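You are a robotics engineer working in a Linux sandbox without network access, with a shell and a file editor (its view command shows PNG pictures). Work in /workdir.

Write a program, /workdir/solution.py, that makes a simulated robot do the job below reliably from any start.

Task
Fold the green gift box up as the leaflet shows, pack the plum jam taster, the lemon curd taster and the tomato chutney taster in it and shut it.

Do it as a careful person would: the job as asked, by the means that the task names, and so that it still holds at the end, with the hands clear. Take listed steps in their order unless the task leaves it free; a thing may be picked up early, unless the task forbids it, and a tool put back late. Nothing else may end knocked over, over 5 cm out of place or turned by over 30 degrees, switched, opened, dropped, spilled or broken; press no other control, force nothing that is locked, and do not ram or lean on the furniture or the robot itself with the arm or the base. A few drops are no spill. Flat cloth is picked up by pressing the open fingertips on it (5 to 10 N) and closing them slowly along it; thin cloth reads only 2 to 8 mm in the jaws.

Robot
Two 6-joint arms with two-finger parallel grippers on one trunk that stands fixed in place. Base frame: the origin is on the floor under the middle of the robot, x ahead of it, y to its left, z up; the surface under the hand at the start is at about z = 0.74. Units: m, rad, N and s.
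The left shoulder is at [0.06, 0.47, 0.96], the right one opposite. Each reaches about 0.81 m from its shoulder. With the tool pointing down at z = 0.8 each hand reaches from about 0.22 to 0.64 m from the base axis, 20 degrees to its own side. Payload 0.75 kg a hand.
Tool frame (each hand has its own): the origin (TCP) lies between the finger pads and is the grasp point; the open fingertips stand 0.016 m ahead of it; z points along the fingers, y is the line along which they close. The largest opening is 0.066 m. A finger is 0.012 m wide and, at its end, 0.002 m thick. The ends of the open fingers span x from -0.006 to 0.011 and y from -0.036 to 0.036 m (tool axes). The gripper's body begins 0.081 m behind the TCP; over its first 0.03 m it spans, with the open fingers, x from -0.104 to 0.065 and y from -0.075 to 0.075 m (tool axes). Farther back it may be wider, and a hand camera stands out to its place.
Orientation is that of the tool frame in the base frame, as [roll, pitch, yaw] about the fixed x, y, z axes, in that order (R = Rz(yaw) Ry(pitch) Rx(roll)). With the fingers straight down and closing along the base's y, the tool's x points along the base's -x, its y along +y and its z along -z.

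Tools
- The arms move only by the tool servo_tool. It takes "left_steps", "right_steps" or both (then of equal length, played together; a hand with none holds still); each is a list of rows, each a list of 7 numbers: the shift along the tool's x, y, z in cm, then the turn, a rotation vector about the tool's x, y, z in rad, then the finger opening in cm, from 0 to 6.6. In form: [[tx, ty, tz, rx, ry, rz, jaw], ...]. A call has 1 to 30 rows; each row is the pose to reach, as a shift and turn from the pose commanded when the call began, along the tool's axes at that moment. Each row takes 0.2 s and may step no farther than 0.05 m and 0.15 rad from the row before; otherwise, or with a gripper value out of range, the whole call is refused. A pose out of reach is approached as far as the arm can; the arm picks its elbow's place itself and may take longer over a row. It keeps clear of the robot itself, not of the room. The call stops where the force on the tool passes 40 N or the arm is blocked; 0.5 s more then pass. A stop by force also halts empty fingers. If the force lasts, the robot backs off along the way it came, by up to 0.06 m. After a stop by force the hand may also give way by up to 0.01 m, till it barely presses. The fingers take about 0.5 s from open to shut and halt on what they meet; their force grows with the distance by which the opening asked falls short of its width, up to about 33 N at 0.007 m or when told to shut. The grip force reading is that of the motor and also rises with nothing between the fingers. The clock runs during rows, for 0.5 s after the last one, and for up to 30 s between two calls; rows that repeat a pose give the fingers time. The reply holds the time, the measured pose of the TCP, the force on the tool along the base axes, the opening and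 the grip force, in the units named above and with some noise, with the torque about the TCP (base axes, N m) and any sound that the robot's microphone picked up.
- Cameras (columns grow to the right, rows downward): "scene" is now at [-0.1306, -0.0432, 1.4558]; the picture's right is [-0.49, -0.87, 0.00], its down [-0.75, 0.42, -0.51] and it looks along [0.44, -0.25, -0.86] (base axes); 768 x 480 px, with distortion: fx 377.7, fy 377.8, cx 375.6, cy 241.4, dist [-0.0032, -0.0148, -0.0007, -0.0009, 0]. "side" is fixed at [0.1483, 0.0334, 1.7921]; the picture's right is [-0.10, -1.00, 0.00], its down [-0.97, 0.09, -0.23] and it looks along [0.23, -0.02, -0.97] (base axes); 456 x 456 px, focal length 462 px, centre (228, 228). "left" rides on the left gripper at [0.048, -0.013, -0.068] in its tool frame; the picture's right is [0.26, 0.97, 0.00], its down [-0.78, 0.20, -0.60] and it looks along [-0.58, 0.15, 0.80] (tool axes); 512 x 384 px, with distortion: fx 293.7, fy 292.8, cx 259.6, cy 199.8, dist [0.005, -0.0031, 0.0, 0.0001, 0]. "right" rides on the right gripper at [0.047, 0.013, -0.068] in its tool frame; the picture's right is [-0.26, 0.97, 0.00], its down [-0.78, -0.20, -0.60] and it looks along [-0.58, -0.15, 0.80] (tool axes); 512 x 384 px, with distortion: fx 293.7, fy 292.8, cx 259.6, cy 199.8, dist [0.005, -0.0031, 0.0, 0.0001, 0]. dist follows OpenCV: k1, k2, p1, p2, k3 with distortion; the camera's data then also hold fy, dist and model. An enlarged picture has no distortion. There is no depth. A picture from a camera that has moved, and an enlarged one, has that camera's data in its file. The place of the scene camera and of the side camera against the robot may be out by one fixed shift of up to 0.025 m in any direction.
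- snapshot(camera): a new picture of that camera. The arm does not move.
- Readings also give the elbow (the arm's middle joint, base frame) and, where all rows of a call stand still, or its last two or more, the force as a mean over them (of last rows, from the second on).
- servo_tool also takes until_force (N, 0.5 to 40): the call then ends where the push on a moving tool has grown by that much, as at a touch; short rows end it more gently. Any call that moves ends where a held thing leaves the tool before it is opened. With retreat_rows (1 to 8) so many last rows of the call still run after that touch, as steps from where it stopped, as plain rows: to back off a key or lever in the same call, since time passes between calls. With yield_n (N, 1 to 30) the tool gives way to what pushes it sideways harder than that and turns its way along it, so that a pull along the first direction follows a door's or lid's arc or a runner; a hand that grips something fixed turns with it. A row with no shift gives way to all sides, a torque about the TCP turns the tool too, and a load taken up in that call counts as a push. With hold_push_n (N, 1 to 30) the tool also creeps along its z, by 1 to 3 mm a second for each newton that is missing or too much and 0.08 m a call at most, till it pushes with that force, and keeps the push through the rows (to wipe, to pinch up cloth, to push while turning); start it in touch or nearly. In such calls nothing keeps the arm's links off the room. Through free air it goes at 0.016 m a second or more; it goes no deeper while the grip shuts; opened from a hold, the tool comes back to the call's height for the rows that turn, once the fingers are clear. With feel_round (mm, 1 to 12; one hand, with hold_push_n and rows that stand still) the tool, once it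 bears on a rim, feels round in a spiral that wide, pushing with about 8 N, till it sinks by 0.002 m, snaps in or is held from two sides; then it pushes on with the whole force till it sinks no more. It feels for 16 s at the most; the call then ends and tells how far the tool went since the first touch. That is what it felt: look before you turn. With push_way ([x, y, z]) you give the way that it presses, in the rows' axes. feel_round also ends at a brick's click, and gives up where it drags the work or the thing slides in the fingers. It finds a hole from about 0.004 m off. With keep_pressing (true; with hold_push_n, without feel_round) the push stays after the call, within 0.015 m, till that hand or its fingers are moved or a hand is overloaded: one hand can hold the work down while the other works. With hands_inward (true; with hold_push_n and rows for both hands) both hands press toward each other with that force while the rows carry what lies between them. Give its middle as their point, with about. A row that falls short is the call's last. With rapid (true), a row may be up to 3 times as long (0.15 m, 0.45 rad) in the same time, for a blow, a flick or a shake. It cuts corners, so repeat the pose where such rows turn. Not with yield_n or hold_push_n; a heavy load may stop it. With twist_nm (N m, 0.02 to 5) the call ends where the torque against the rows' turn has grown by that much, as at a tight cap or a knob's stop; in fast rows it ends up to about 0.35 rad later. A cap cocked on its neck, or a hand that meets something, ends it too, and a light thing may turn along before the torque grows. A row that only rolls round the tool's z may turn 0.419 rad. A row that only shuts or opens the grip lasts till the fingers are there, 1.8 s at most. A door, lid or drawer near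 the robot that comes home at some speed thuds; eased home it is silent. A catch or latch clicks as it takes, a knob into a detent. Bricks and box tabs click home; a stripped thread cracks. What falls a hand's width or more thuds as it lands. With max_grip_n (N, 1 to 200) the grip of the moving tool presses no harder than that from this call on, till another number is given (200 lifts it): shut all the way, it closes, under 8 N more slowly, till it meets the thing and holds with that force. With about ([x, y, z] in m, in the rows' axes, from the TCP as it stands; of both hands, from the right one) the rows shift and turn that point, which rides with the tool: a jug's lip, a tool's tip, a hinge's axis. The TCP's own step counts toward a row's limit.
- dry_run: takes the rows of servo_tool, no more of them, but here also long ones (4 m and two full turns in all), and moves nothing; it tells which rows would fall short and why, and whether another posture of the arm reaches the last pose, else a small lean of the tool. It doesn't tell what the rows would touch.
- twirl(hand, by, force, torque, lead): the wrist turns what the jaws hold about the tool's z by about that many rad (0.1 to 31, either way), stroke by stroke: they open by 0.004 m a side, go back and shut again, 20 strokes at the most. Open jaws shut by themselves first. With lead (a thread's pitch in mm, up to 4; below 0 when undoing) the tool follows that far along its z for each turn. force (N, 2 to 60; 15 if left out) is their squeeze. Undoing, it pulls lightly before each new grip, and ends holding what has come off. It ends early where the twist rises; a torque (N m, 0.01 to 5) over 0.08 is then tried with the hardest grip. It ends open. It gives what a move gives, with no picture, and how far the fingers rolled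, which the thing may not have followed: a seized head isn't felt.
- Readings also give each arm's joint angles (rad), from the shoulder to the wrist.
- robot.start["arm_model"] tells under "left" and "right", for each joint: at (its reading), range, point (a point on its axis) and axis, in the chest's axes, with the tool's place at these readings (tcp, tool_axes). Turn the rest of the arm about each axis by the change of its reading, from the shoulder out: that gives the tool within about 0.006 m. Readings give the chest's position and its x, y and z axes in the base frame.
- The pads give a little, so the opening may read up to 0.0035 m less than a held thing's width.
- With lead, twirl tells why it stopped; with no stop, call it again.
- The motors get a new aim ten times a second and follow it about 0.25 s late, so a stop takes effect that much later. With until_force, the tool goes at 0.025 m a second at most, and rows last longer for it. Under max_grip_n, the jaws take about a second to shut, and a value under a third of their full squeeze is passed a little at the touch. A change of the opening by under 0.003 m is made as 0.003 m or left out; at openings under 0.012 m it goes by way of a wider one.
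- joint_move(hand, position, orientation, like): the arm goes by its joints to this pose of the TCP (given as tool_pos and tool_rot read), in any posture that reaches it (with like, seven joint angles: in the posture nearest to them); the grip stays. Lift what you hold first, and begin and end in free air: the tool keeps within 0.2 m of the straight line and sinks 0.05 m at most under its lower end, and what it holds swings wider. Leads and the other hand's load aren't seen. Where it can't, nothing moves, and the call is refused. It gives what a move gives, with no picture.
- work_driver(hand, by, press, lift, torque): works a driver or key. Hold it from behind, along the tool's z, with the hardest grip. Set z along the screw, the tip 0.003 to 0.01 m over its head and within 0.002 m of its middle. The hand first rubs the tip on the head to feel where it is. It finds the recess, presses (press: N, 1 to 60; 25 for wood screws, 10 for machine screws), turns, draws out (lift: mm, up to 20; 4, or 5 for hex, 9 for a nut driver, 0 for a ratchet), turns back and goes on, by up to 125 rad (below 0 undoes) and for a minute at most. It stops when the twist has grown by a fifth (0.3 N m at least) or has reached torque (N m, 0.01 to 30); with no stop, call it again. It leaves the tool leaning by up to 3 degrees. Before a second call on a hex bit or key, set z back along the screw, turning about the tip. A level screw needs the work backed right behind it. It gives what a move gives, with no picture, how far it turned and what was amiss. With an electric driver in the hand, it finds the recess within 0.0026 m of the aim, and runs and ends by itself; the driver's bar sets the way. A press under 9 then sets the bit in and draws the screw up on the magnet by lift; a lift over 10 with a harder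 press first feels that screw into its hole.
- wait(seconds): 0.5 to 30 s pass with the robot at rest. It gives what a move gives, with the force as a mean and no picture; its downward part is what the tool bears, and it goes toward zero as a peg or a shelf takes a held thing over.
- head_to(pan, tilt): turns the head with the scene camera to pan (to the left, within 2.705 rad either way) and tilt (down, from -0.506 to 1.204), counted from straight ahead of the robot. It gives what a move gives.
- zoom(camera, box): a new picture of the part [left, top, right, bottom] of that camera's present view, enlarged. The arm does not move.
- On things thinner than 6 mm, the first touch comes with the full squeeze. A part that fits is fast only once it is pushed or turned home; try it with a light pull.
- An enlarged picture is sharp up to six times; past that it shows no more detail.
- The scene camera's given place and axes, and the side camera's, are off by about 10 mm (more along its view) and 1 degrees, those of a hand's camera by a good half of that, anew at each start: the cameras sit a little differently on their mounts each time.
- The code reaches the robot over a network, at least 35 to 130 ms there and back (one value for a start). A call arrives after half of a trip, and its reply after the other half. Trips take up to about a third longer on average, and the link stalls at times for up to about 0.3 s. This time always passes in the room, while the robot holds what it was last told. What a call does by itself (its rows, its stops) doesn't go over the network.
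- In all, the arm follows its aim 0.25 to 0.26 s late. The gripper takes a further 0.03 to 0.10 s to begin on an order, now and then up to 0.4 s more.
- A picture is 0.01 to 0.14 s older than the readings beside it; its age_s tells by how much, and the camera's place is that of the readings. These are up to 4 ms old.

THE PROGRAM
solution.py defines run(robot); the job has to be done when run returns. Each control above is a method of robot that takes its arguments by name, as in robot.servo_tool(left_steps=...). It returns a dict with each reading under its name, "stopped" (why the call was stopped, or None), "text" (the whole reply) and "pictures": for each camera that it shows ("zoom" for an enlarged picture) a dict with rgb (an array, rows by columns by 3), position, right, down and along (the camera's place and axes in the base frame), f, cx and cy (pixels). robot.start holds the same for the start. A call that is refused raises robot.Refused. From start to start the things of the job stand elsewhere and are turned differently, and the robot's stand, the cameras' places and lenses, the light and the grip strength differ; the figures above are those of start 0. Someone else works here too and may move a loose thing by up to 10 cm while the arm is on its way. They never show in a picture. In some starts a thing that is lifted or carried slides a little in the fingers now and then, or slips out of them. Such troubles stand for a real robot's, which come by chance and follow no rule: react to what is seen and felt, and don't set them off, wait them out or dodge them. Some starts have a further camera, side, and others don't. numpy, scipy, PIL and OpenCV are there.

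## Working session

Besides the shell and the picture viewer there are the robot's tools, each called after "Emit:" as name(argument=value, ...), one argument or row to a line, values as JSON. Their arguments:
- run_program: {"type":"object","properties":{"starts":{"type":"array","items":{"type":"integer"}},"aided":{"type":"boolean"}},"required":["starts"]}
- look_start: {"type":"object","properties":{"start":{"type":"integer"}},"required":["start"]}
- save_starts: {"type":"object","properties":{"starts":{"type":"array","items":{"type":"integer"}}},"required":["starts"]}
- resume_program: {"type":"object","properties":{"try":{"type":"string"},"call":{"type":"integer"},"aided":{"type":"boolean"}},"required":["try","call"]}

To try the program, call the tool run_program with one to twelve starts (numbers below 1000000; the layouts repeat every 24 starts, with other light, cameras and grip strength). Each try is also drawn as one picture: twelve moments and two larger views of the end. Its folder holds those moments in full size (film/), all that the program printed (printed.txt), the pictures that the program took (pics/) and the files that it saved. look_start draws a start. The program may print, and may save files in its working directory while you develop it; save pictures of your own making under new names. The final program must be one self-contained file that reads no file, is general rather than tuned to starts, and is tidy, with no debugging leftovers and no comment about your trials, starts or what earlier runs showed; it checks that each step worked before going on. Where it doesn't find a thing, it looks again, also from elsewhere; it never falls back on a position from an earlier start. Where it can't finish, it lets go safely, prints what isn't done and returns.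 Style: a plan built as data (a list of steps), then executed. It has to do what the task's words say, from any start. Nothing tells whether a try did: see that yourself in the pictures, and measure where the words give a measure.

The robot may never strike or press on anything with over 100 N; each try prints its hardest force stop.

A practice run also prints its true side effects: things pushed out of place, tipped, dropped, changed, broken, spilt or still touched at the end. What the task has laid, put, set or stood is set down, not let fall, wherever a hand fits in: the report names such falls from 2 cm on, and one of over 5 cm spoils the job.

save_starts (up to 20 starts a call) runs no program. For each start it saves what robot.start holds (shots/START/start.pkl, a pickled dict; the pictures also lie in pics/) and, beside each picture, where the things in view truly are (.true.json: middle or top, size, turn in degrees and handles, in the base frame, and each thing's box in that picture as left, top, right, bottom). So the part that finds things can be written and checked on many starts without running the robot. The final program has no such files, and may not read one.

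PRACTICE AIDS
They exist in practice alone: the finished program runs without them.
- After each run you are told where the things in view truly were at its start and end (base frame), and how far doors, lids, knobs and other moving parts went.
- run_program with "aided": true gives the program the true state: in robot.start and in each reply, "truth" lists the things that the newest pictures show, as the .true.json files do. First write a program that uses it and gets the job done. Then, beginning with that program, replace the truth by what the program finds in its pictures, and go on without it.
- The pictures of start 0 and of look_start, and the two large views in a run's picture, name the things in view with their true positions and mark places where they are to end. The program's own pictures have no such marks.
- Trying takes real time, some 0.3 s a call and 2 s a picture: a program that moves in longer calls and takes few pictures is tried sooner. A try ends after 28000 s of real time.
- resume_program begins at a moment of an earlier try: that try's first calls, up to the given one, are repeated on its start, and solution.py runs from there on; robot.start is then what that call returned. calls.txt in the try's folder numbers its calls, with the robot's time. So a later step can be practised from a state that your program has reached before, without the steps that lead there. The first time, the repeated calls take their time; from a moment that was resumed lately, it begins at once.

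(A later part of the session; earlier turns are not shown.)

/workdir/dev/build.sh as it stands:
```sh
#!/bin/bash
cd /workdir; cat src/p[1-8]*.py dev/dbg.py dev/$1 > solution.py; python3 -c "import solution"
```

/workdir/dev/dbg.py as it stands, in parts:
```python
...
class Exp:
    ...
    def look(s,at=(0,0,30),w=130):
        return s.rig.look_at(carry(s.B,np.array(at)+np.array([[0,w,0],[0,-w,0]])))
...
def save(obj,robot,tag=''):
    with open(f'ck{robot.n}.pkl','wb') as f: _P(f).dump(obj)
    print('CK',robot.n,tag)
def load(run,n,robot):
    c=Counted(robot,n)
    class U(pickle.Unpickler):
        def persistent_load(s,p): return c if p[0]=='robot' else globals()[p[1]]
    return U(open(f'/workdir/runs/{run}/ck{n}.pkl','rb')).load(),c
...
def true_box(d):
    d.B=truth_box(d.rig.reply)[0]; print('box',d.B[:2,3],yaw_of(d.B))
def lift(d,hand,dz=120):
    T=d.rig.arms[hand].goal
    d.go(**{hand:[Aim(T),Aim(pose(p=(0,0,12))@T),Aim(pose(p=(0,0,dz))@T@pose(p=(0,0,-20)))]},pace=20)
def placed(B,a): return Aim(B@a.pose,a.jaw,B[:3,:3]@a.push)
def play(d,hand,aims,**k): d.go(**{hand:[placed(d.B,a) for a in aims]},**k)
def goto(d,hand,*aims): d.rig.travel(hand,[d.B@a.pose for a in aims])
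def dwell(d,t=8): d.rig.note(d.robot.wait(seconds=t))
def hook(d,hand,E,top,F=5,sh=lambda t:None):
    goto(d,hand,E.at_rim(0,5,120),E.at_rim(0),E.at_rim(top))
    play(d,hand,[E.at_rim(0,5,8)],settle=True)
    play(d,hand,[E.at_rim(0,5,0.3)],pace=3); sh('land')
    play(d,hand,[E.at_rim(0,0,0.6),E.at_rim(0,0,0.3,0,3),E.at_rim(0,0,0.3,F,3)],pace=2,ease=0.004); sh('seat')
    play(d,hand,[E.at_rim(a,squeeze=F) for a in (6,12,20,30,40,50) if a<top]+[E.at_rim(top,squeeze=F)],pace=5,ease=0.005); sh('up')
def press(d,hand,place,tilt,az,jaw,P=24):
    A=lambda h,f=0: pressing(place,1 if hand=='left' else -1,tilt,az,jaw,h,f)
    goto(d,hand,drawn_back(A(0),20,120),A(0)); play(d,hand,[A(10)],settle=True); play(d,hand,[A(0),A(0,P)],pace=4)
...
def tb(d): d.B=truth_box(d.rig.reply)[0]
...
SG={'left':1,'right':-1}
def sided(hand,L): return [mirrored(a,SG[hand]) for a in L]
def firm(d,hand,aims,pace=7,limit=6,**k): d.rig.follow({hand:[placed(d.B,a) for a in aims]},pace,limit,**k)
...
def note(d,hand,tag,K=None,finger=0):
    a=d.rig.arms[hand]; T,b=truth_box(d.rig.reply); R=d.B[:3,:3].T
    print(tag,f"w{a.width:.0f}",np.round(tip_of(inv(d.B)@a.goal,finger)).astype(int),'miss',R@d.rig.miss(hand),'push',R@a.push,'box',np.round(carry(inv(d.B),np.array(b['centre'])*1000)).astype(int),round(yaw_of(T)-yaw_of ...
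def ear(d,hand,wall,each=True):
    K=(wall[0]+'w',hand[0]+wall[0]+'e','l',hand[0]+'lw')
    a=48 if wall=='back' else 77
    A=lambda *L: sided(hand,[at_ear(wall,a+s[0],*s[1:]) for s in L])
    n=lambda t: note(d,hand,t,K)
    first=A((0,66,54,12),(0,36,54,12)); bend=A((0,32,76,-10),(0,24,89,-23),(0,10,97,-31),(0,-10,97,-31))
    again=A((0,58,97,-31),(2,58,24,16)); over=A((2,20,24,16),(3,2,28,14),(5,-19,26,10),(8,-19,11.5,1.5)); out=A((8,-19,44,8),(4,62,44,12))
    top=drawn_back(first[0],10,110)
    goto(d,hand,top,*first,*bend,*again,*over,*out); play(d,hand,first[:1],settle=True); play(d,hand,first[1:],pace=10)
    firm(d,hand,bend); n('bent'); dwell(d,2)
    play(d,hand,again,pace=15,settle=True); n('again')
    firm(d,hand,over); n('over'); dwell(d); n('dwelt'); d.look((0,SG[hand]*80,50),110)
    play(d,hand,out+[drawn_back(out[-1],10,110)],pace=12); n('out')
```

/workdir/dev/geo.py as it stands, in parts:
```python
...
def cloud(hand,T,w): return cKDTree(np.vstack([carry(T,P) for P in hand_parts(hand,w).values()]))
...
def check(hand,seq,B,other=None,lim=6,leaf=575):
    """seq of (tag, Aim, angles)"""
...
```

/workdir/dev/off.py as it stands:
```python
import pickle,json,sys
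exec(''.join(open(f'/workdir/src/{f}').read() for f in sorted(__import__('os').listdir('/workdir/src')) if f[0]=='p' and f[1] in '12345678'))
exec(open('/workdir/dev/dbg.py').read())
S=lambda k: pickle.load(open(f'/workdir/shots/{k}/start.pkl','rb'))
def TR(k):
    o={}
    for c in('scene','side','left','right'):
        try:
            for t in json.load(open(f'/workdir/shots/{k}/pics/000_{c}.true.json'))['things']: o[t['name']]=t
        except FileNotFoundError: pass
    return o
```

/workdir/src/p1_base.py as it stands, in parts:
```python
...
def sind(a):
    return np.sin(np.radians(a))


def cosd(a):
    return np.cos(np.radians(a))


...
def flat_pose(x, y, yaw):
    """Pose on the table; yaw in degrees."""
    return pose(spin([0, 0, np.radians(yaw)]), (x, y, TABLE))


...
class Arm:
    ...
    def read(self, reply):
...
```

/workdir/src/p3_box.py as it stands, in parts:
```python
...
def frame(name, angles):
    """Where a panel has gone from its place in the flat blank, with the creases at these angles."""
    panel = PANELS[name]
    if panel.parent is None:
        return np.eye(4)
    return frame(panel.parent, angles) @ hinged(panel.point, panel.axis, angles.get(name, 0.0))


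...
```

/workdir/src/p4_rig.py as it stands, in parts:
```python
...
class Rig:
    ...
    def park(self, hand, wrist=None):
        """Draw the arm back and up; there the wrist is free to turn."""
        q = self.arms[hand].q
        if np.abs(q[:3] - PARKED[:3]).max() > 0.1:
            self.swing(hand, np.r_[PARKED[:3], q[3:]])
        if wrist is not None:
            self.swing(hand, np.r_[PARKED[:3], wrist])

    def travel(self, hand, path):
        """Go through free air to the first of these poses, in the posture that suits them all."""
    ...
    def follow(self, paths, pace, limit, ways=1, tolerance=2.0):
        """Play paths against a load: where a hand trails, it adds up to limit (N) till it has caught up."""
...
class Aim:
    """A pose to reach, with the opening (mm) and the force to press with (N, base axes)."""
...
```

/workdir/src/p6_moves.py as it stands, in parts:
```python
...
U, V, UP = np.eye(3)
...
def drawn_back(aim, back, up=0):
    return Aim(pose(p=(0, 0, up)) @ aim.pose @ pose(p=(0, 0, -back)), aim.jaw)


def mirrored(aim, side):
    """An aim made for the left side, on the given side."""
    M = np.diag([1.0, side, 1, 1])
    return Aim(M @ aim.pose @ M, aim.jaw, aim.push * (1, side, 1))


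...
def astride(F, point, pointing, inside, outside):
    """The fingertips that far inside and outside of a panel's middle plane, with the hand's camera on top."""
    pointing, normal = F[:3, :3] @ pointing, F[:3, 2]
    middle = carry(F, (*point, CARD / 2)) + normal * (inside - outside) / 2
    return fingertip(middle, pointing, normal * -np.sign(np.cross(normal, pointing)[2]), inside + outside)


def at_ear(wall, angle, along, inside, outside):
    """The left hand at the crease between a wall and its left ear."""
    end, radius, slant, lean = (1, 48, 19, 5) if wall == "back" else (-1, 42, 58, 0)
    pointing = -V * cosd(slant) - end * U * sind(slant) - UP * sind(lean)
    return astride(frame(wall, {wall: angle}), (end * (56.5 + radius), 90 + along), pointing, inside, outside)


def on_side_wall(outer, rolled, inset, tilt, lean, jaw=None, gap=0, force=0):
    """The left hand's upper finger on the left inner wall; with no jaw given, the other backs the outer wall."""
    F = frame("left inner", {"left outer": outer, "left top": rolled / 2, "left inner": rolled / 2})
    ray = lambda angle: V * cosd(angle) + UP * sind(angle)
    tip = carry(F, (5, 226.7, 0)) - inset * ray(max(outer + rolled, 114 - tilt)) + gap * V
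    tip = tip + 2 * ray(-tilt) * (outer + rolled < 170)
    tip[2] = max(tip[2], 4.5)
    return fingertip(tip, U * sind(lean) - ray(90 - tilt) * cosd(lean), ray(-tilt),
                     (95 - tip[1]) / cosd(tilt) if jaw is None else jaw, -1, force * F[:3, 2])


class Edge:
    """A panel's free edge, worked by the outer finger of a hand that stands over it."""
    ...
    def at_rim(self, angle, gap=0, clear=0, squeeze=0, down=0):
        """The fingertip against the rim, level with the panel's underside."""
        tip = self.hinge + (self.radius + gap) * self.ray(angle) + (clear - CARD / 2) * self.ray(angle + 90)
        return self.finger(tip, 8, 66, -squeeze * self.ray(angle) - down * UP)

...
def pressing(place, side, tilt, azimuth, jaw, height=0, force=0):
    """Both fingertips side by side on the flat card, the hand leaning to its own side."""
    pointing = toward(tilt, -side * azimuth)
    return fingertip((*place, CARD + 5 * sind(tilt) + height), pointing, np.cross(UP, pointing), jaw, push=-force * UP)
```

Emit:
resume_program(
  try="039_start0",
  call=145,
  aided=true,
)

```text
start 0: the program ran to its end; ended at 401 s after 97 calls; force stops 0; side effects: gift is still touched; picture: runs/041_start0/film.png
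truly, at the start (base frame, m): green gift box middle [0.322, 0.047, 0.741], turned -105.0 degrees; plum jam taster middle [0.404, -0.336, 0.764], turned 13.0 degrees; green gift box inside top [0.326, 0.046, 0.743], turned -105.0 degrees; lemon curd taster middle [0.39, -0.274, 0.764], turned 13.0 degrees; tomato chutney taster middle [0.376, -0.213, 0.764], turned 13.0 degrees; green gift box back wall middle [0.408, 0.024, 0.741], turned to -0.0 degrees (shut 90.0, open 0.0); green gift box right back ear middle [0.377, -0.087, 0.741], turned to 0.0 degrees (shut 90.0, open 0.0); green gift box right outer wall middle [0.29, -0.075, 0.741], turned to -0.0 degrees (shut 90.0, open 0.0); taster tray middle [0.39, -0.274, 0.746], turned 13.0 degrees; green gift box right wall top middle [0.281, -0.11, 0.741], turned to 0.0 degrees (shut 90.0, open 0.0); green gift box front wall middle [0.236, 0.069, 0.741], turned to 0.0 degrees (shut 90.0, open 0.0); green gift box lid middle [0.493, 0.002, 0.741], turned to -0.0 degrees (shut 90.0, open 0.0); green gift box right front ear middle [0.208, -0.042, 0.741], turned to -0.0 degrees (shut 90.0, open 0.0); green gift box right lid wing middle [0.466, -0.1, 0.741], turned to 0.0 degrees (shut 90.0, open 0.0); green gift box right inner wall middle [0.272, -0.144, 0.741], turned to 0.0 degrees (shut 90.0, open 0.0); green gift box left back ear middle [0.436, 0.136, 0.741], turned to 0.0 degrees (shut 90.0, open 0.0)
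truly, at the end (base frame, m): green gift box middle [0.352, 0.221, 0.741], turned -99.0 degrees; plum jam taster middle [0.404, -0.336, 0.764], turned 13.0 degrees; green gift box inside top [0.356, 0.22, 0.743], turned -99.0 degrees; lemon curd taster middle [0.39, -0.274, 0.764], turned 13.0 degrees; tomato chutney taster middle [0.376, -0.213, 0.764], turned 13.0 degrees; green gift box front wall middle [0.289, 0.231, 0.773], turned to 76.0 degrees (shut 90.0, open 0.0); green gift box back wall middle [0.43, 0.209, 0.765], turned to 46.4 degrees (shut 90.0, open 0.0); green gift box left outer wall middle [0.373, 0.346, 0.741], turned to 0.0 degrees (shut 90.0, open 0.0); green gift box left front ear middle [0.308, 0.345, 0.772], turned to 0.0 degrees (shut 90.0, open 0.0); green gift box left back ear middle [0.449, 0.322, 0.763], turned to -3.4 degrees (shut 90.0, open 0.0); green gift box right front ear middle [0.299, 0.141, 0.778], turned to 95.3 degrees (shut 90.0, open 0.0); green gift box left wall top middle [0.378, 0.381, 0.742], turned to 0.5 degrees (shut 90.0, open 0.0); green gift box right back ear middle [0.397, 0.125, 0.781], turned to 94.6 degrees (shut 90.0, open 0.0); green gift box right outer wall middle [0.332, 0.097, 0.741], turned to -0.0 degrees (shut 90.0, open 0.0); green gift box lid middle [0.49, 0.199, 0.828], turned to -0.9 degrees (shut 90.0, open 0.0); green gift box left inner wall middle [0.384, 0.416, 0.742], turned to -0.0 degrees (shut 90.0, open 0.0)
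truly, parts that move: green gift box back wall turns from 90 (shut) to 0 (open) degrees: -0 at the start, -0 to 62 on the way, 46.4 at the end; green gift box right back ear turns from 90 (shut) to 0 (open) degrees: 0 at the start, 0 to 158.3 on the way, 94.6 at the end; green gift box right outer wall turns from 90 (shut) to 0 (open) degrees: -0 at the start, -0 to -0 on the way, -0 at the end; green gift box right wall top turns from 90 (shut) to 0 (open) degrees: 0 at the start, 0 to 1.3 on the way, 1 at the end; green gift box front wall turns from 90 (shut) to 0 (open) degrees: 0 at the start, 0 to 92.3 on the way, 76 at the end; green gift box lid turns from 90 (shut) to 0 (open) degrees: -0 at the start, -0.9 to 0.1 on the way, -0.9 at the end; green gift box right front ear turns from 90 (shut) to 0 (open) degrees: -0 at the start, -1.2 to 160.4 on the way, 95.3 at the end; green gift box right lid wing turns from 90 (shut) to 0 (open) degrees: 0 at the start, -1.7 to 1.3 on the way, 1.3 at the end
box [351. 220.] -10.0
CK 174 pinned
bent w66 [ 41 -80  80] miss [-1.9  1.  -0.8] push [-0.8 -5.2  2.8] box [0 0 1] 0 0 bw=41.6 rbe=104.3 rlw=-0.8
again w40 [  84 -148   41] miss [ 0.3  0.3 -0.3] push [0. 0. 0.] box [1 1 1] 0 0 bw=41.6 rbe=58.8 rlw=-0.8
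over w12 [ 79 -71  44] miss [-0.8  0.   0.8] push [0.7 3.3 0.6] box [1 1 1] 1 0 bw=61.0 l=-0.7 rbe=158.3 rlw=-1.5
dwelt w12 [ 79 -71  44] miss [-1.7  0.2  1.1] push [0.7 3.3 0.6] box [1 1 1] 1 0 bw=62.0 l=-0.7 rbe=158.3 rlw=-1.5
out w55 [  75 -161  162] miss [-0.9  0.   2.1] push [0. 0. 0.] box [1 1 1] 1 0 bw=46.4 l=-0.9 rbe=94.6 rlw=1.3
CK 210 rbe
bent w66 [ -4 -80  57] miss [-0.6  0.3 -0.1] push [-1.7 -4.5  3.6] box [1 1 1] 1 0 fw=69.7 rfe=114.0
again w40 [ -61 -148   43] miss [-0.1  1.9  2.2] push [0. 0. 0.] box [1 1 1] 1 0 fw=68.8 rfe=62.9
over w14 [-55 -71  44] miss [-1.2  0.7 -0.1] push [-0.7 -1.9  1.3] box [1 1 1] 1 0 fw=80.5 rfe=154.8
dwelt w12 [-55 -71  44] miss [-1.2  2.3  0.4] push [-0.7 -1.9  1.3] box [1 1 1] 1 0 fw=82.2 rfe=160.4
out w55 [ -49 -157  164] miss [0.  1.  2.2] push [0. 0. 0.] box [1 1 1] 1 0 fw=76.0 l=-0.9 rfe=95.3
CK 241 rfe
```

```bash
cd /workdir && ls runs/041_start0/pics; cat dev/mont.py
```

```text
259_zoom.json
259_zoom.png
292_zoom.json
292_zoom.png
294_zoom.json
294_zoom.png
import sys
from PIL import Image, ImageDraw
import numpy as np
def mont(out, files, cols=2, w=None):
    ims=[Image.open(f).convert('RGB') for f in files]
    if w: ims=[i.resize((w,int(i.height*w/i.width)),Image.LANCZOS) for i in ims]
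    W=max(i.width for i in ims); H=max(i.height for i in ims)
    rows=(len(ims)+cols-1)//cols
    M=Image.new('RGB',(W*cols,H*rows))
    for k,(i,f) in enumerate(zip(ims,files)):
        M.paste(i,((k%cols)*W,(k//cols)*H))
        d=ImageDraw.Draw(M); d.rectangle([(k%cols)*W,(k//cols)*H,(k%cols)*W+7*len(f.split('/')[-1]),(k//cols)*H+12],fill='black'); d.text(((k%cols)*W+2,(k//cols)*H),f.split('/')[-1],fill='yellow')
    M.save(out)
if __name__=='__main__':
    mont(sys.argv[1],sys.argv[4:],int(sys.argv[2]),int(sys.argv[3]) or None)
```

```bash
cd /workdir && python3 dev/mont.py pics/m.png 2 560 runs/041_start0/pics/*.png
```

```text
(no output)
```

View /workdir/pics/m.png

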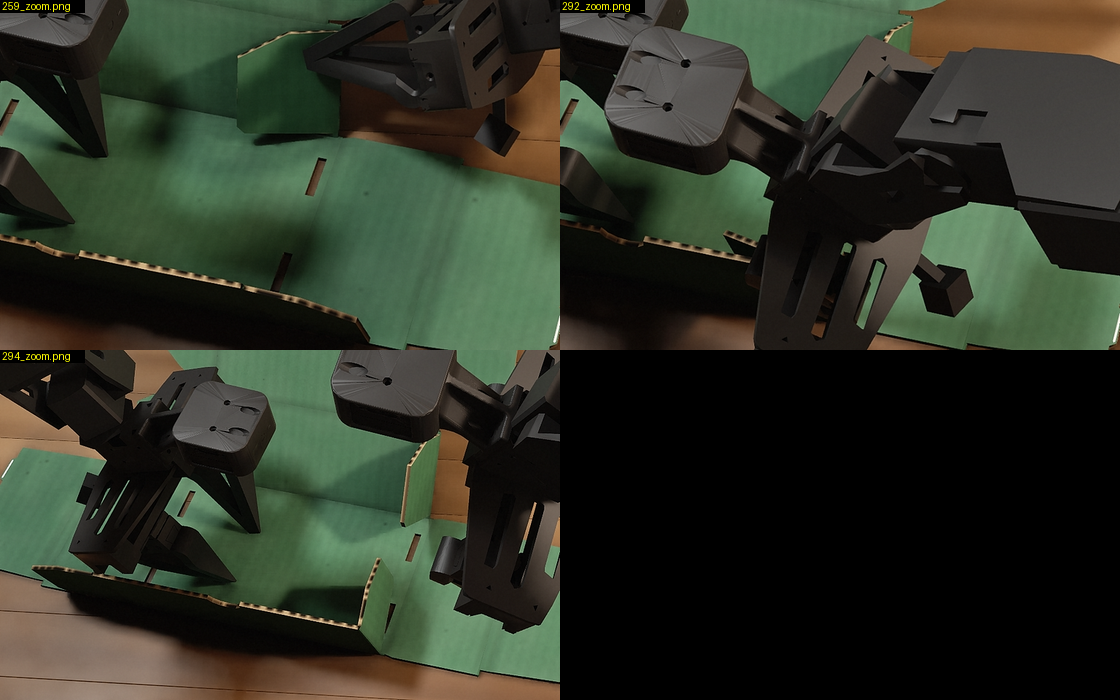

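```bash
cd /workdir && cat >> dev/dbg.py <<'EOF'
def side1(d,hand,lean=0):
    s=SG[hand]; K=tuple(hand[0]+k for k in('ow','wt','iw','be','fe'))+('fw','bw'); n=lambda t: note(d,hand,t,K)
    E=Edge((5,s*165.1),s*V,61.6,-s*-1 if s>0 else -1)
    hook(d,hand,E,50); n('hooked'); dwell(d,2)
    play(d,hand,[E.at_rim(45),E.at_rim(30,10),E.at_rim(20,18),drawn_back(E.at_rim(20,18),0,80)],pace=10); n('off')
    A=lambda *L: sided(hand,[on_side_wall(*s[:4],lean,*s[4:]) for s in L])
    first=A((0,20,14,42,0,24),(0,20,14,42,0)); up=A((15,24,16,45,0),(35,28,16,45,10),(55,34,16,45,35),(75,45,18,45,55),(90,62,18,45),(90,80,20,35),(90,100,20,30))
    goto(d,hand,drawn_back(first[0],20,70),*first,*up); play(d,hand,first[:1],settle=True); play(d,hand,first[1:],pace=6); n('in')
    for a in up: firm(d,hand,[a]); n('up')
    dwell(d); n('dwelt'); d.look((0,s*80,50),140)
    play(d,hand,A((80,70,20,40,66),(55,55,20,40,66,15))+[drawn_back(A((55,55,20,40,66,15))[0],40,40)],pace=10); n('out'); d.look((0,s*80,50),140)
EOF
cat > dev/e31.py <<'EOF'
def run(robot):
    d,robot=load('041_start0',241,robot)
    tb(d); side1(d,'right'); save(d,robot,'ri')
EOF
dev/build.sh e31.py
```

```text
(no output)
```

Emit:
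resume_program(
  try="041_start0",
  call=241,
  aided=true,
)

```text
start 0: the program ran to its end; ended at 472 s after 47 calls; force stops 0; side effects: gift is still touched; picture: runs/042_start0/film.png
truly, at the start (base frame, m): green gift box middle [0.322, 0.047, 0.741], turned -105.0 degrees; plum jam taster middle [0.404, -0.336, 0.764], turned 13.0 degrees; green gift box inside top [0.326, 0.046, 0.743], turned -105.0 degrees; lemon curd taster middle [0.39, -0.274, 0.764], turned 13.0 degrees; tomato chutney taster middle [0.376, -0.213, 0.764], turned 13.0 degrees; green gift box back wall middle [0.408, 0.024, 0.741], turned to -0.0 degrees (shut 90.0, open 0.0); green gift box right back ear middle [0.377, -0.087, 0.741], turned to 0.0 degrees (shut 90.0, open 0.0); green gift box right outer wall middle [0.29, -0.075, 0.741], turned to -0.0 degrees (shut 90.0, open 0.0); taster tray middle [0.39, -0.274, 0.746], turned 13.0 degrees; green gift box right wall top middle [0.281, -0.11, 0.741], turned to 0.0 degrees (shut 90.0, open 0.0); green gift box front wall middle [0.236, 0.069, 0.741], turned to 0.0 degrees (shut 90.0, open 0.0); green gift box lid middle [0.493, 0.002, 0.741], turned to -0.0 degrees (shut 90.0, open 0.0); green gift box right front ear middle [0.208, -0.042, 0.741], turned to -0.0 degrees (shut 90.0, open 0.0); green gift box right lid wing middle [0.466, -0.1, 0.741], turned to 0.0 degrees (shut 90.0, open 0.0); green gift box right inner wall middle [0.272, -0.144, 0.741], turned to 0.0 degrees (shut 90.0, open 0.0); green gift box left back ear middle [0.436, 0.136, 0.741], turned to 0.0 degrees (shut 90.0, open 0.0)
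truly, at the end (base frame, m): green gift box middle [0.353, 0.221, 0.741], turned -99.0 degrees; plum jam taster middle [0.404, -0.336, 0.764], turned 13.0 degrees; green gift box inside top [0.357, 0.221, 0.743], turned -99.0 degrees; lemon curd taster middle [0.39, -0.274, 0.764], turned 13.0 degrees; tomato chutney taster middle [0.376, -0.213, 0.764], turned 13.0 degrees; green gift box front wall middle [0.285, 0.232, 0.771], turned to 67.2 degrees (shut 90.0, open 0.0); green gift box back wall middle [0.431, 0.209, 0.765], turned to 46.6 degrees (shut 90.0, open 0.0); green gift box left outer wall middle [0.373, 0.346, 0.741], turned to 0.0 degrees (shut 90.0, open 0.0); green gift box right inner wall middle [0.333, 0.101, 0.832], turned to 37.5 degrees (shut 90.0, open 0.0); green gift box left front ear middle [0.303, 0.346, 0.77], turned to 0.0 degrees (shut 90.0, open 0.0); green gift box left back ear middle [0.449, 0.322, 0.763], turned to -3.4 degrees (shut 90.0, open 0.0); green gift box right wall top middle [0.332, 0.092, 0.799], turned to 15.0 degrees (shut 90.0, open 0.0); green gift box right front ear middle [0.294, 0.142, 0.78], turned to 95.3 degrees (shut 90.0, open 0.0); green gift box left wall top middle [0.379, 0.381, 0.742], turned to 0.5 degrees (shut 90.0, open 0.0); green gift box right back ear middle [0.398, 0.125, 0.781], turned to 94.6 degrees (shut 90.0, open 0.0); green gift box right outer wall middle [0.335, 0.111, 0.769], turned to 55.9 degrees (shut 90.0, open 0.0)
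truly, parts that move: green gift box back wall turns from 90 (shut) to 0 (open) degrees: -0 at the start, -0 to 62 on the way, 46.6 at the end; green gift box right back ear turns from 90 (shut) to 0 (open) degrees: 0 at the start, 0 to 158.3 on the way, 94.6 at the end; green gift box right outer wall turns from 90 (shut) to 0 (open) degrees: -0 at the start, -0 to 101.3 on the way, 55.9 at the end; green gift box right wall top turns from 90 (shut) to 0 (open) degrees: 0 at the start, 0 to 33.1 on the way, 15 at the end; green gift box front wall turns from 90 (shut) to 0 (open) degrees: 0 at the start, 0 to 92.3 on the way, 67.2 at the end; green gift box lid turns from 90 (shut) to 0 (open) degrees: -0 at the start, -0.9 to 0.1 on the way, -0.9 at the end; green gift box right front ear turns from 90 (shut) to 0 (open) degrees: -0 at the start, -1.2 to 160.4 on the way, 95.3 at the end; green gift box right lid wing turns from 90 (shut) to 0 (open) degrees: 0 at the start, -1.7 to 1.3 on the way, 1.3 at the end
hooked w66 [   5 -173   52] miss [-2.1 -4.  -4.4] push [ 0.   3.2 -3.8] box [0 0 1] 0 0 bw=46.3 fw=76.0 rbe=94.6 rfe=95.3 riw=16.9 row=-0.0 rwt=24.6
off w66 [   5 -208  112] miss [-1.4 -1.1 -0.8] push [0. 0. 0.] box [0 0 1] 0 0 bw=46.3 fw=76.0 rbe=94.6 rfe=95.3 riw=4.6 row=0.0 rwt=9.3
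in w0 [   5 -221    8] miss [-2.4 -2.5 -2.9] push [0. 0. 0.] box [1 0 1] 0 0 bw=46.3 fw=76.0 rbe=94.6 rfe=95.3 riw=4.6 row=0.0 rwt=9.3
up w0 [   5 -207   43] miss [-0.9  1.8  3.1] push [ 1.8  4.7 -3.2] box [1 0 1] 0 0 bw=46.3 fw=76.0 rbe=94.6 rfe=95.3 riw=14.6 row=6.5 rwt=22.7
up w10 [   5 -180   78] miss [ 0.  -0.9 -0.5] push [ 0.4  1.6 -0.1] box [1 0 1] 0 0 bw=46.3 fw=76.0 rbe=94.6 rfe=95.3 riw=16.2 row=24.0 rwt=28.6
up w35 [   5 -149   93] miss [-0.1  0.9 -1.3] push [-1.3 -3.4  4.7] box [1 0 1] 0 0 bw=46.3 fw=76.0 rbe=94.6 rfe=95.3 riw=12.1 row=53.7 rwt=22.8
up w54 [   5 -110   89] miss [-1.9  0.9 -1. ] push [-1.3 -4.1  4.2] box [1 0 1] 0 0 bw=46.3 fw=76.0 rbe=94.6 rfe=95.3 riw=10.5 row=80.6 rwt=20.5
up w58 [  5 -74  72] miss [0.3 0.5 0.3] push [0. 0. 0.] box [1 0 1] 0 0 bw=46.5 fw=75.4 rbe=101.3 rfe=116.5 riw=17.9 row=95.9 rwt=30.9
up w58 [  5 -72  64] miss [-0.   0.2 -0.1] push [-0.7 -2.6 -2.4] box [1 0 1] 0 0 bw=47.0 fw=70.3 rbe=105.1 rfe=114.5 riw=37.3 row=97.1 rwt=31.9
up w56 [  5 -71  51] miss [-0.1  2.2  6.6] push [ 0.1 -0.1 -6. ] box [1 0 1] 0 0 bw=47.7 fw=67.7 rbe=108.0 rfe=120.2 riw=63.2 row=99.5 rwt=19.2
dwelt w56 [  5 -71  51] miss [-0.2  1.6  4.5] push [ 0.1 -0.1 -6. ] box [1 0 1] 0 0 bw=48.7 fw=67.6 rbe=109.4 rfe=118.6 riw=67.0 row=99.1 rwt=19.2
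out w64 [   5 -186  149] miss [-1.2  2.6  0.9] push [0. 0. 0.] box [1 0 1] 0 0 bw=46.6 fw=67.2 rbe=94.6 rfe=95.3 riw=37.5 row=55.9 rwt=15.0
CK 288 ri
```

```bash
cd /workdir && python3 - <<'EOF'
s=open('src/p6_moves.py').read()
s=s.replace('''def on_side_wall''','''def at_front_wall(angle, jaw):
    """The left hand astride the front wall."""
    return astride(frame("front", {"front": angle}), (-98, 25), U * cosd(15) - V * sind(15), jaw / 2, jaw / 2)


def on_side_wall''')
open('src/p6_moves.py','w').write(s)
s=open('dev/dbg.py').read()
a=s.index("def ear(d")
s=s[:a]+'''def ear(d,hand,wall,hold=False):
    K=(wall[0]+'w',hand[0]+wall[0]+'e','l',hand[0]+'lw')
    a=48 if wall=='back' else 77
    A=lambda *L: sided(hand,[at_ear(wall,a+s[0],*s[1:]) for s in L])
    n=lambda t: note(d,hand,t,K)
    first=A((0,66,54,12),(0,36,54,12)); bend=A((0,32,76,-10),(0,24,89,-23),(0,10,97,-31),(0,-10,97,-31))
    again=A((0,58,97,-31),(2,58,24,16)); over=A((2,20,24,16),(3,2,28,14),(5,-19,26,10),(8,-19,13,1.5)); out=A((8,-19,44,8),(4,62,44,12))
    up=A((20,-19,13,1.5),(32,-19,13,1.5),(42,-19,13,1.5)) if hold else []
    top=drawn_back(first[0],10,110)
    goto(d,hand,top,*first,*bend,*again,*over,*up,*out); play(d,hand,first[:1],settle=True); play(d,hand,first[1:],pace=10)
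    firm(d,hand,bend); dwell(d,2)
    play(d,hand,again,pace=15,settle=True)
    firm(d,hand,over+up); n('over')
    if hold: return
    dwell(d); play(d,hand,out+[drawn_back(out[-1],10,110)],pace=12); n('out')
def sideK(hand): return tuple(hand[0]+k for k in('ow','wt','iw','be','fe'))+('fw','bw')
def side1(d,hand,lean=0):
    s=SG[hand]; n=lambda t: note(d,hand,t,sideK(hand))
    E=Edge((5,s*165.1),s*V,61.6,-1)
    hook(d,hand,E,58); n('hooked'); dwell(d,3)
    play(d,hand,[E.at_rim(50),E.at_rim(35,10),E.at_rim(24,18),drawn_back(E.at_rim(24,18),0,80)],pace=10); n('off')
    A=lambda *L: sided(hand,[on_side_wall(*s[:4],lean,*s[4:]) for s in L])
    first=A((0,20,14,42,0,24),(0,20,14,42,0)); up=A((15,24,16,45,0),(35,28,16,45,10),(55,34,16,45,35),(75,45,18,45,55),(80,52,18,45,58))
    goto(d,hand,drawn_back(first[0],20,70),*first,*up); play(d,hand,first[:1],settle=True); play(d,hand,first[1:],pace=6)
    firm(d,hand,up); dwell(d); n('dwelt')
    back=A((60,36,18,45,40),(45,22,18,45,30,12))
    play(d,hand,back+[drawn_back(back[-1],20,60)],pace=10); n('out')
def carry_box(d,to,fw=76):
    A=lambda j: at_front_wall(fw,j); B=d.B
    d.rig.travel('left',[B@drawn_back(A(36),0,110).pose,B@A(36).pose,to@A(0).pose,to@drawn_back(A(36),0,110).pose])
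    play(d,'left',[drawn_back(A(36),35)],settle=True); play(d,'left',[A(36)],settle=True); play(d,'left',[A(0),A(0)]); note(d,'left','grip',('fw',))
    d.rig.follow({'left':[placed(to,A(0))]},8,4); d.B=to; note(d,'left','carried',('fw',))
    play(d,'left',[A(36),A(36),drawn_back(A(36),35),drawn_back(A(36),35,80)],pace=15); note(d,'left','off',('fw',))
def side2(d,hand,lean=33,each=True):
    n=lambda t: note(d,hand,t,sideK(hand))
    A=lambda *L: sided(hand,[on_side_wall(*s[:4],lean,*s[4:]) for s in L])
    first=A((45,22,18,45,30,14)); up=A((55,34,16,45,35),(75,45,18,45,55),(84,62,18,45,58),(88,80,20,35),(90,100,20,25),(90,125,20,12),(90,150,20,4),(90,170,18,0),(90,180,18,0))
    goto(d,hand,drawn_back(first[0],20,60),*first,*up); play(d,hand,first,settle=True); save(d,d.robot,'at side')
    for a in up:
        firm(d,hand,[a],limit=8); n('up '+str(d.rig.reply.get('sound','')))
    print(d.rig.reply['text'][-300:]); d.look((0,SG[hand]*60,40),130)
'''
open('dev/dbg.py','w').write(s)
EOF
cat > dev/e32.py <<'EOF'
def run(robot):
    d,robot=load('041_start0',241,robot)
    tb(d); side1(d,'right'); d.rig.park('right'); lift(d,'left'); tb(d)
    carry_box(d,flat_pose(335,120,0)); true_box(d); save(d,robot,'carried')
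    press(d,'right',(0,-10),18,90,40)
    ear(d,'left','front'); tb(d); save(d,robot,'lfe'); ear(d,'left','back',hold=True); save(d,robot,'held'); d.look((0,0,60),200)
EOF
dev/build.sh e32.py
cat > dev/t18.py <<'EOF'
exec(open('/workdir/dev/geo.py').read())
B=flat_pose(335,120,0)
A0={'back':46,'front':76,'right back ear':95,'right front ear':95,'right outer':50,'right top':15,'right inner':8}
pinA=placed(B,pressing((0,-10),-1,18,90,40))
check('right',[('pin',pinA,A0),('pin88',pinA,{**A0,'back':90})],B); O=cloud('right',pinA.pose,40)
check('left',[('carry',placed(B,at_front_wall(76,36)),A0)],B)
check('left',[(str(s),placed(B,at_ear(*s)),{**A0,s[0]:s[1],f'left {s[0]} ear':e}) for s,e in[(('front',77,-10,97,-31),108),(('front',85,-19,13,1.5),150)]],B,O,lim=4)
check('left',[(str(s),placed(B,at_ear(*s)),{**A0,s[0]:s[1],f'left {s[0]} ear':e}) for s,e in[(('back',48,-10,97,-31),108),(('back',56,-19,13,1.5),150),(('back',90,-19,13,1.5),150)]],B,O,lim=4)
O=cloud('left',placed(B,at_ear('back',90,-19,13,1.5)).pose,14)
II=[(45,22,18,45,30,14),(55,34,16,45,35),(75,45,18,45,55),(84,62,18,45,58),(88,80,20,35),(90,100,20,25),(90,125,20,12),(90,150,20,4),(90,170,18,0),(90,180,18,0)]
check('right',[(str(i),placed(B,mirrored(on_side_wall(*s[:4],33,*s[4:]),-1)),{**A0,'back':90,'right back ear':90,'right front ear':90,'right outer':s[0],'right top':s[1]/2,'right inner':s[1]/2}) for i,s in enumerate(II)],B,O,lim=4)
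EOF
python3 dev/t18.py
```

```text
     pin [  0 -10   5] q 1.1 1.1 0.7 0.2 1.0 -0.6 t+:floor0 t-:floor0
   pin88 [  0 -10   5] q 1.1 1.1 0.7 0.2 1.0 -0.6 t+:floor0 t-:floor0 rail:lid0
   carry [-67  25  42] q 1.0 0.3 2.2 -0.3 0.3 -0.3 
('front', 77, -10, 97, -31) [-4 80 57] q 0.6 0.2 2.4 -1.6 -0.3 0.7 f-:lfe-1 t-:lfe-1
('front', 85, -19, 13, 1.5) [-54  71  44] q 0.7 0.2 2.4 -1.6 -0.4 0.8 f+:lfe-0 t+:lfe-1 f-:front1,lfe2 t-:front-0
('back', 48, -10, 97, -31) [41 80 80] q 0.2 0.7 2.0 -1.7 -1.3 1.2 t+:lbe-1
('back', 56, -19, 13, 1.5) [79 71 45] q 0.2 0.8 1.9 -1.6 -1.2 1.1 f+:back-0,lid2,lbe0,lw0 t+:back-0 b+:lw-1 f-:lbe3 t-:lbe-1 d405:lw2
('back', 90, -19, 13, 1.5) [51 71 50] q 0.2 0.7 2.2 -1.3 -1.2 0.2 f+:back-0,lid2,lbe0,lw0 t+:back-0 b+:lw-1 f-:lbe3 t-:lbe-1 d405:lw2
       0 [   5 -188   80] q 1.0 0.4 2.2 0.4 -0.4 0.8 
       1 [   5 -149   93] q 1.1 0.4 2.1 0.6 -0.4 0.7 f+:ri-0 t+:ri-1
       2 [   5 -110   89] q 1.1 0.5 1.9 0.8 -0.3 0.5 f+:ri2 t+:ri-1
       3 [  5 -84  76] q 1.2 0.6 1.8 0.9 -0.3 0.4 f+:ri2 t+:ri-1
       4 [  5 -74  66] q 1.2 0.6 1.7 1.7 -0.3 -0.5 f+:ri2 t+:ri-1 f-:ro1 t-:ro-1
       5 [  5 -71  54] q 1.2 0.7 1.6 2.2 -0.5 -1.0 f+:ri3 t+:ri-1 f-:ro2 t-:ro-1
       6 [  5 -74  43] q 1.2 0.8 1.4 2.4 -0.7 -1.3 f+:ri2 t+:ri-1 f-:ro2 t-:ro-0
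       7 [  5 -80  32] q 1.3 0.9 1.2 2.4 -0.9 -1.5 f+:ri2 t+:ri-1 f-:ro1 t-:ro0
       8 [  5 -86  25] q 1.3 0.9 1.2 2.5 -1.0 -1.5 f+:ri1 t+:ri-0 f-:ro1 t-:ro0
       9 [  5 -90  23] q 1.3 0.9 1.2 2.5 -0.9 -1.5 f+:ri1 t+:ri-0 f-:ro1 t-:ro0
```

```bash
cd /workdir && python3 - <<'EOF'
s=open('dev/dbg.py').read()
s=s.replace("up=A((20,-19,13,1.5),(32,-19,13,1.5),(42,-19,13,1.5)) if hold else []","up=A((16,-19,10,1.5),(24,-19,10,1.5)) if hold else []")
s+='''def hold_back(d,P=8,top=91):
    A=lambda a: Aim(at_ear('back',a,-19,10,1.5).pose,11.5,-P*UP); K=('bw','lbe','l','llw','fw')
    play(d,'left',[A(72)]); lift(d,'right'); note(d,'left','alone',K)
    firm(d,'left',[A(82),A(top)],ways=np.array([1,1,0])); note(d,'left','held',K)
'''
open('dev/dbg.py','w').write(s)
EOF
cat > dev/e32.py <<'EOF'
def run(robot):
    d,robot=load('041_start0',241,robot)
    tb(d); side1(d,'right'); d.rig.park('right'); lift(d,'left'); tb(d)
    carry_box(d,flat_pose(335,120,0)); true_box(d); save(d,robot,'carried')
    press(d,'right',(-5,-10),18,90,40)
    ear(d,'left','front'); tb(d); save(d,robot,'lfe'); ear(d,'left','back',hold=True); save(d,robot,'72'); hold_back(d); save(d,robot,'held'); d.look((0,0,60),200)
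    tb(d); side2(d,'right'); save(d,robot,'rii')
EOF
dev/build.sh e32.py
```

```text
(no output)
```

Emit:
resume_program(
  try="041_start0",
  call=241,
  aided=true,
)

```text
start 0: the program crashed; ended at 484 s after 47 calls; force stops 0; side effects: none; picture: runs/043_start0/film.png
truly, at the start (base frame, m): green gift box middle [0.322, 0.047, 0.741], turned -105.0 degrees; plum jam taster middle [0.404, -0.336, 0.764], turned 13.0 degrees; green gift box inside top [0.326, 0.046, 0.743], turned -105.0 degrees; lemon curd taster middle [0.39, -0.274, 0.764], turned 13.0 degrees; tomato chutney taster middle [0.376, -0.213, 0.764], turned 13.0 degrees; green gift box back wall middle [0.408, 0.024, 0.741], turned to -0.0 degrees (shut 90.0, open 0.0); green gift box right back ear middle [0.377, -0.087, 0.741], turned to 0.0 degrees (shut 90.0, open 0.0); green gift box right outer wall middle [0.29, -0.075, 0.741], turned to -0.0 degrees (shut 90.0, open 0.0); taster tray middle [0.39, -0.274, 0.746], turned 13.0 degrees; green gift box right wall top middle [0.281, -0.11, 0.741], turned to 0.0 degrees (shut 90.0, open 0.0); green gift box front wall middle [0.236, 0.069, 0.741], turned to 0.0 degrees (shut 90.0, open 0.0); green gift box lid middle [0.493, 0.002, 0.741], turned to -0.0 degrees (shut 90.0, open 0.0); green gift box right front ear middle [0.208, -0.042, 0.741], turned to -0.0 degrees (shut 90.0, open 0.0); green gift box right lid wing middle [0.466, -0.1, 0.741], turned to 0.0 degrees (shut 90.0, open 0.0); green gift box right inner wall middle [0.272, -0.144, 0.741], turned to 0.0 degrees (shut 90.0, open 0.0); green gift box left back ear middle [0.436, 0.136, 0.741], turned to 0.0 degrees (shut 90.0, open 0.0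)
truly, at the end (base frame, m): green gift box middle [0.336, 0.121, 0.742], turned -89.0 degrees; plum jam taster middle [0.404, -0.336, 0.764], turned 13.0 degrees; green gift box inside top [0.34, 0.121, 0.743], turned -89.0 degrees; lemon curd taster middle [0.39, -0.274, 0.764], turned 13.0 degrees; tomato chutney taster middle [0.376, -0.213, 0.764], turned 13.0 degrees; green gift box front wall middle [0.272, 0.12, 0.773], turned to 75.6 degrees (shut 90.0, open 0.0); green gift box left front ear middle [0.271, 0.235, 0.772], turned to 0.0 degrees (shut 90.0, open 0.0); green gift box right front ear middle [0.297, 0.033, 0.778], turned to 95.3 degrees (shut 90.0, open 0.0); green gift box left outer wall middle [0.335, 0.247, 0.742], turned to -0.0 degrees (shut 90.0, open 0.0); green gift box right inner wall middle [0.338, -0.031, 0.825], turned to 18.8 degrees (shut 90.0, open 0.0); green gift box back wall middle [0.417, 0.122, 0.764], turned to 43.2 degrees (shut 90.0, open 0.0); green gift box right outer wall middle [0.337, 0.005, 0.765], turned to 46.9 degrees (shut 90.0, open 0.0); green gift box right wall top middle [0.338, -0.019, 0.792], turned to 5.9 degrees (shut 90.0, open 0.0); green gift box right back ear middle [0.399, 0.033, 0.781], turned to 94.5 degrees (shut 90.0, open 0.0); green gift box left wall top middle [0.335, 0.283, 0.742], turned to 0.5 degrees (shut 90.0, open 0.0); green gift box left back ear middle [0.415, 0.236, 0.762], turned to -3.4 degrees (shut 90.0, open 0.0)
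truly, parts that move: green gift box back wall turns from 90 (shut) to 0 (open) degrees: -0 at the start, -0 to 46.4 on the way, 43.2 at the end; green gift box right back ear turns from 90 (shut) to 0 (open) degrees: 0 at the start, 0 to 94.6 on the way, 94.5 at the end; green gift box right outer wall turns from 90 (shut) to 0 (open) degrees: -0 at the start, -0 to 86 on the way, 46.9 at the end; green gift box right wall top turns from 90 (shut) to 0 (open) degrees: 0 at the start, 0 to 17 on the way, 5.9 at the end; green gift box front wall turns from 90 (shut) to 0 (open) degrees: 0 at the start, 0 to 76 on the way, 75.6 at the end; green gift box lid turns from 90 (shut) to 0 (open) degrees: -0 at the start, -0.9 to -0 on the way, -0.9 at the end; green gift box right front ear turns from 90 (shut) to 0 (open) degrees: -0 at the start, -0 to 95.3 on the way, 95.3 at the end; green gift box right lid wing turns from 90 (shut) to 0 (open) degrees: 0 at the start, 0 to 1.3 on the way, 1.3 at the end
hooked w66 [   5 -166   58] miss [-1.1 -0.8 -3.5] push [ 0.   2.6 -4.2] box [0 0 1] 0 0 bw=46.4 fw=76.0 rbe=94.6 rfe=95.3 riw=37.6 row=0.0 rwt=17.0
off w66 [   5 -206  117] miss [ 1.5 -0.1 -0.3] push [0. 0. 0.] box [0 0 1] 0 0 bw=46.4 fw=76.0 rbe=94.6 rfe=95.3 riw=18.1 row=-0.0 rwt=5.2
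dwelt w58 [  5 -96  84] miss [ 0.9 -0.4 -0.9] push [-0.2 -1.1  0.4] box [1 0 1] 0 0 bw=46.4 fw=76.0 rbe=94.6 rfe=95.3 riw=27.3 row=86.0 rwt=11.2
out w32 [   5 -200  155] miss [-2.4 -3.  -5.9] push [0. 0. 0.] box [1 0 1] 0 0 bw=46.4 fw=76.0 rbe=94.6 rfe=95.3 riw=18.8 row=47.6 rwt=5.9
grip w2 [-67  25  42] miss [ 2.6 -1.5  0.1] push [0. 0. 0.] box [ 2 -1  2] 0 0 fw=75.4
carried w2 [-67  25  42] miss [ 1.2 -0.7  0.4] push [-1.1  1.   1.4] box [1 1 2] 1 0 fw=75.6
off w36 [-75  34 155] miss [ 3.8 -3.2  2.5] push [0. 0. 0.] box [1 1 2] 1 0 fw=75.6
box [336. 121.] 1.0
CK 286 carried
Traceback (most recent call last):
  File "solution.py", line 976, in run
    press(d,'right',(-5,-10),18,90,40)
    ~~~~~^^^^^^^^^^^^^^^^^^^^^^^^^^^^^
  File "solution.py", line 914, in press
    goto(d,hand,drawn_back(A(0),20,120),A(0)); play(d,hand,[A(10)],settle=True); play(d,hand,[A(0),A(0,P)],pace=4)
    ~~~~^^^^^^^^^^^^^^^^^^^^^^^^^^^^^^^^^^^^^
  File "solution.py", line 904, in goto
    def goto(d,hand,*aims): d.rig.travel(hand,[d.B@a.pose for a in aims])
                            ~~~~~~~~~~~~^^^^^^^^^^^^^^^^^^^^^^^^^^^^^^^^^
  File "solution.py", line 578, in travel
    self.swing(hand, q)
    ~~~~~~~~~~^^^^^^^^^
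  File "solution.py", line 557, in swing
    self.note(self.robot.joint_move(
              ~~~~~~~~~~~~~~~~~~~~~^
  File "solution.py", line 854, in f
    return v(**kw)
Refused: it found no way there; nothing moved
```

```bash
cd /workdir && cat > dev/e33.py <<'EOF'
def run(robot):
    d,robot=load('043_start0',286,robot)
    d.rig.park('left')
    press(d,'right',(-5,-10),18,90,40)
    ear(d,'left','front'); tb(d); save(d,robot,'lfe'); ear(d,'left','back',hold=True); save(d,robot,'72'); hold_back(d); save(d,robot,'held'); d.look((0,0,60),200)
    tb(d); side2(d,'right'); save(d,robot,'rii')
EOF
dev/build.sh e33.py
```

```text
(no output)
```

Emit:
resume_program(
  try="043_start0",
  call=286,
  aided=true,
)

```text
start 0: the program crashed; ended at 614 s after 98 calls; force stops 0; side effects: gift left back ear is still touched; gift right inner is still touched; gift back is still touched; picture: runs/044_start0/film.png
truly, at the start (base frame, m): green gift box middle [0.322, 0.047, 0.741], turned -105.0 degrees; plum jam taster middle [0.404, -0.336, 0.764], turned 13.0 degrees; green gift box inside top [0.326, 0.046, 0.743], turned -105.0 degrees; lemon curd taster middle [0.39, -0.274, 0.764], turned 13.0 degrees; tomato chutney taster middle [0.376, -0.213, 0.764], turned 13.0 degrees; green gift box back wall middle [0.408, 0.024, 0.741], turned to -0.0 degrees (shut 90.0, open 0.0); green gift box right back ear middle [0.377, -0.087, 0.741], turned to 0.0 degrees (shut 90.0, open 0.0); green gift box right outer wall middle [0.29, -0.075, 0.741], turned to -0.0 degrees (shut 90.0, open 0.0); taster tray middle [0.39, -0.274, 0.746], turned 13.0 degrees; green gift box right wall top middle [0.281, -0.11, 0.741], turned to 0.0 degrees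 (shut 90.0, open 0.0); green gift box front wall middle [0.236, 0.069, 0.741], turned to 0.0 degrees (shut 90.0, open 0.0); green gift box lid middle [0.493, 0.002, 0.741], turned to -0.0 degrees (shut 90.0, open 0.0); green gift box right front ear middle [0.208, -0.042, 0.741], turned to -0.0 degrees (shut 90.0, open 0.0); green gift box right lid wing middle [0.466, -0.1, 0.741], turned to 0.0 degrees (shut 90.0, open 0.0); green gift box right inner wall middle [0.272, -0.144, 0.741], turned to 0.0 degrees (shut 90.0, open 0.0); green gift box left back ear middle [0.436, 0.136, 0.741], turned to 0.0 degrees (shut 90.0, open 0.0)
truly, at the end (base frame, m): green gift box middle [0.326, 0.104, 0.742], turned -81.0 degrees; plum jam taster middle [0.404, -0.336, 0.764], turned 13.0 degrees; green gift box inside top [0.33, 0.105, 0.743], turned -81.0 degrees; lemon curd taster middle [0.39, -0.274, 0.764], turned 13.0 degrees; tomato chutney taster middle [0.376, -0.213, 0.764], turned 13.0 degrees; green gift box right wall top middle [0.339, 0.018, 0.81], turned to 15.3 degrees (shut 90.0, open 0.0); green gift box left back ear middle [0.379, 0.178, 0.772], turned to 171.2 degrees (shut 90.0, open 0.0); green gift box right inner wall middle [0.335, 0.044, 0.833], turned to 33.0 degrees (shut 90.0, open 0.0); green gift box right outer wall middle [0.34, 0.014, 0.774], turned to 94.1 degrees (shut 90.0, open 0.0); green gift box right front ear middle [0.299, 0.017, 0.777], turned to 107.5 degrees (shut 90.0, open 0.0); green gift box right back ear middle [0.383, 0.027, 0.78], turned to 101.1 degrees (shut 90.0, open 0.0); green gift box left lid wing middle [0.408, 0.224, 0.854], turned to -0.4 degrees (shut 90.0, open 0.0); green gift box left outer wall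 middle [0.307, 0.229, 0.742], turned to 0.0 degrees (shut 90.0, open 0.0); green gift box back wall middle [0.393, 0.115, 0.773], turned to 69.3 degrees (shut 90.0, open 0.0); green gift box right lid wing middle [0.44, 0.015, 0.854], turned to 1.2 degrees (shut 90.0, open 0.0); green gift box left wall top middle [0.302, 0.264, 0.742], turned to 0.4 degrees (shut 90.0, open 0.0)
truly, parts that move: green gift box back wall turns from 90 (shut) to 0 (open) degrees: -0 at the start, -0 to 74.4 on the way, 69.3 at the end; green gift box right back ear turns from 90 (shut) to 0 (open) degrees: 0 at the start, 0 to 101.1 on the way, 101.1 at the end; green gift box right outer wall turns from 90 (shut) to 0 (open) degrees: -0 at the start, -0 to 94.1 on the way, 94.1 at the end; green gift box right wall top turns from 90 (shut) to 0 (open) degrees: 0 at the start, 0 to 17 on the way, 15.3 at the end; green gift box front wall turns from 90 (shut) to 0 (open) degrees: 0 at the start, 0 to 92.4 on the way, 76.5 at the end; green gift box lid turns from 90 (shut) to 0 (open) degrees: -0 at the start, -1.1 to -0 on the way, -0.7 at the end; green gift box right front ear turns from 90 (shut) to 0 (open) degrees: -0 at the start, -0 to 107.5 on the way, 107.5 at the end; green gift box right lid wing turns from 90 (shut) to 0 (open) degrees: 0 at the start, 0 to 1.3 on the way, 1.2 at the end
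over w15 [-54  71  44] miss [ 0.7 -1.3 -0.9] push [-2.   3.3  4.6] box [ 0 -1  1] 0 0 fw=84.5 lfe=154.5
out w56 [-49 157 164] miss [ 3.8 -1.6  2.7] push [0. 0. 0.] box [ 0 -1  1] 0 0 fw=76.8 l=-1.0 lfe=91.7
CK 330 lfe
over w11 [67 71 48] miss [ 1.7  0.2 -0.2] push [-1.   1.4  0.7] box [ 1 -1  1] -1 0 bw=74.4 l=-0.8 lbe=158.4 llw=-0.4
CK 367 72
alone w11 [67 71 48] miss [-1.   3.1 -8.1] push [ 0.  0. -8.] box [-5 -5  2] 2 1 bw=62.2 fw=76.7 l=-0.7 lbe=156.3 llw=-0.4
held w12 [51 71 49] miss [  0.8   0.9 -11. ] push [  3.3  -4.1 -10.8] box [ -9 -13   2] 7 0 bw=69.2 fw=76.6 l=-0.7 lbe=172.0 llw=-0.4
CK 373 held
CK 381 at side
up  w36 [   5 -149   93] miss [-0.5  0.1  0.3] push [0. 0. 0.] box [ 0 -3  2] 1 0 bw=69.3 rbe=94.5 rfe=95.2 riw=18.7 row=61.7 rwt=5.8
up  w56 [   5 -110   89] miss [-0.  -0.4  0.8] push [0. 0. 0.] box [-1 -3  2] 1 0 bw=69.3 rbe=94.5 rfe=95.2 riw=20.7 row=85.1 rwt=7.4
up  w58 [  5 -84  76] miss [-0.1 -0.5  0.3] push [0. 0. 0.] box [-1 -3  2] 1 0 bw=69.3 rbe=101.1 rfe=107.5 riw=33.0 row=94.1 rwt=15.3
Traceback (most recent call last):
  File "solution.py", line 977, in run
    tb(d); side2(d,'right'); save(d,robot,'rii')
           ~~~~~^^^^^^^^^^^
  File "solution.py", line 966, in side2
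    firm(d,hand,[a],limit=8); n('up '+str(d.rig.reply.get('sound','')))
    ~~~~^^^^^^^^^^^^^^^^^^^^
  File "solution.py", line 922, in firm
    def firm(d,hand,aims,pace=7,limit=6,**k): d.rig.follow({hand:[placed(d.B,a) for a in aims]},pace,limit,**k)
                                              ~~~~~~~~~~~~^^^^^^^^^^^^^^^^^^^^^^^^^^^^^^^^^^^^^^^^^^^^^^^^^^^^^
  File "solution.py", line 645, in follow
    self.move({hand: [Aim(aim.pose, aim.jaw, aim.push + loads[hand])]
    ~~~~~~~~~^^^^^^^^^^^^^^^^^^^^^^^^^^^^^^^^^^^^^^^^^^^^^^^^^^^^^^^^
  File "solution.py", line 604, in move
    rows = self.plan_rows(paths, pace)
  File "solution.py", line 597, in plan_rows
    raise Failed(f"the {hand} hand can't get to {np.round(tip_of(T))}")
<run_path>.Failed: the right hand can't get to [342.  35. 806.]
```

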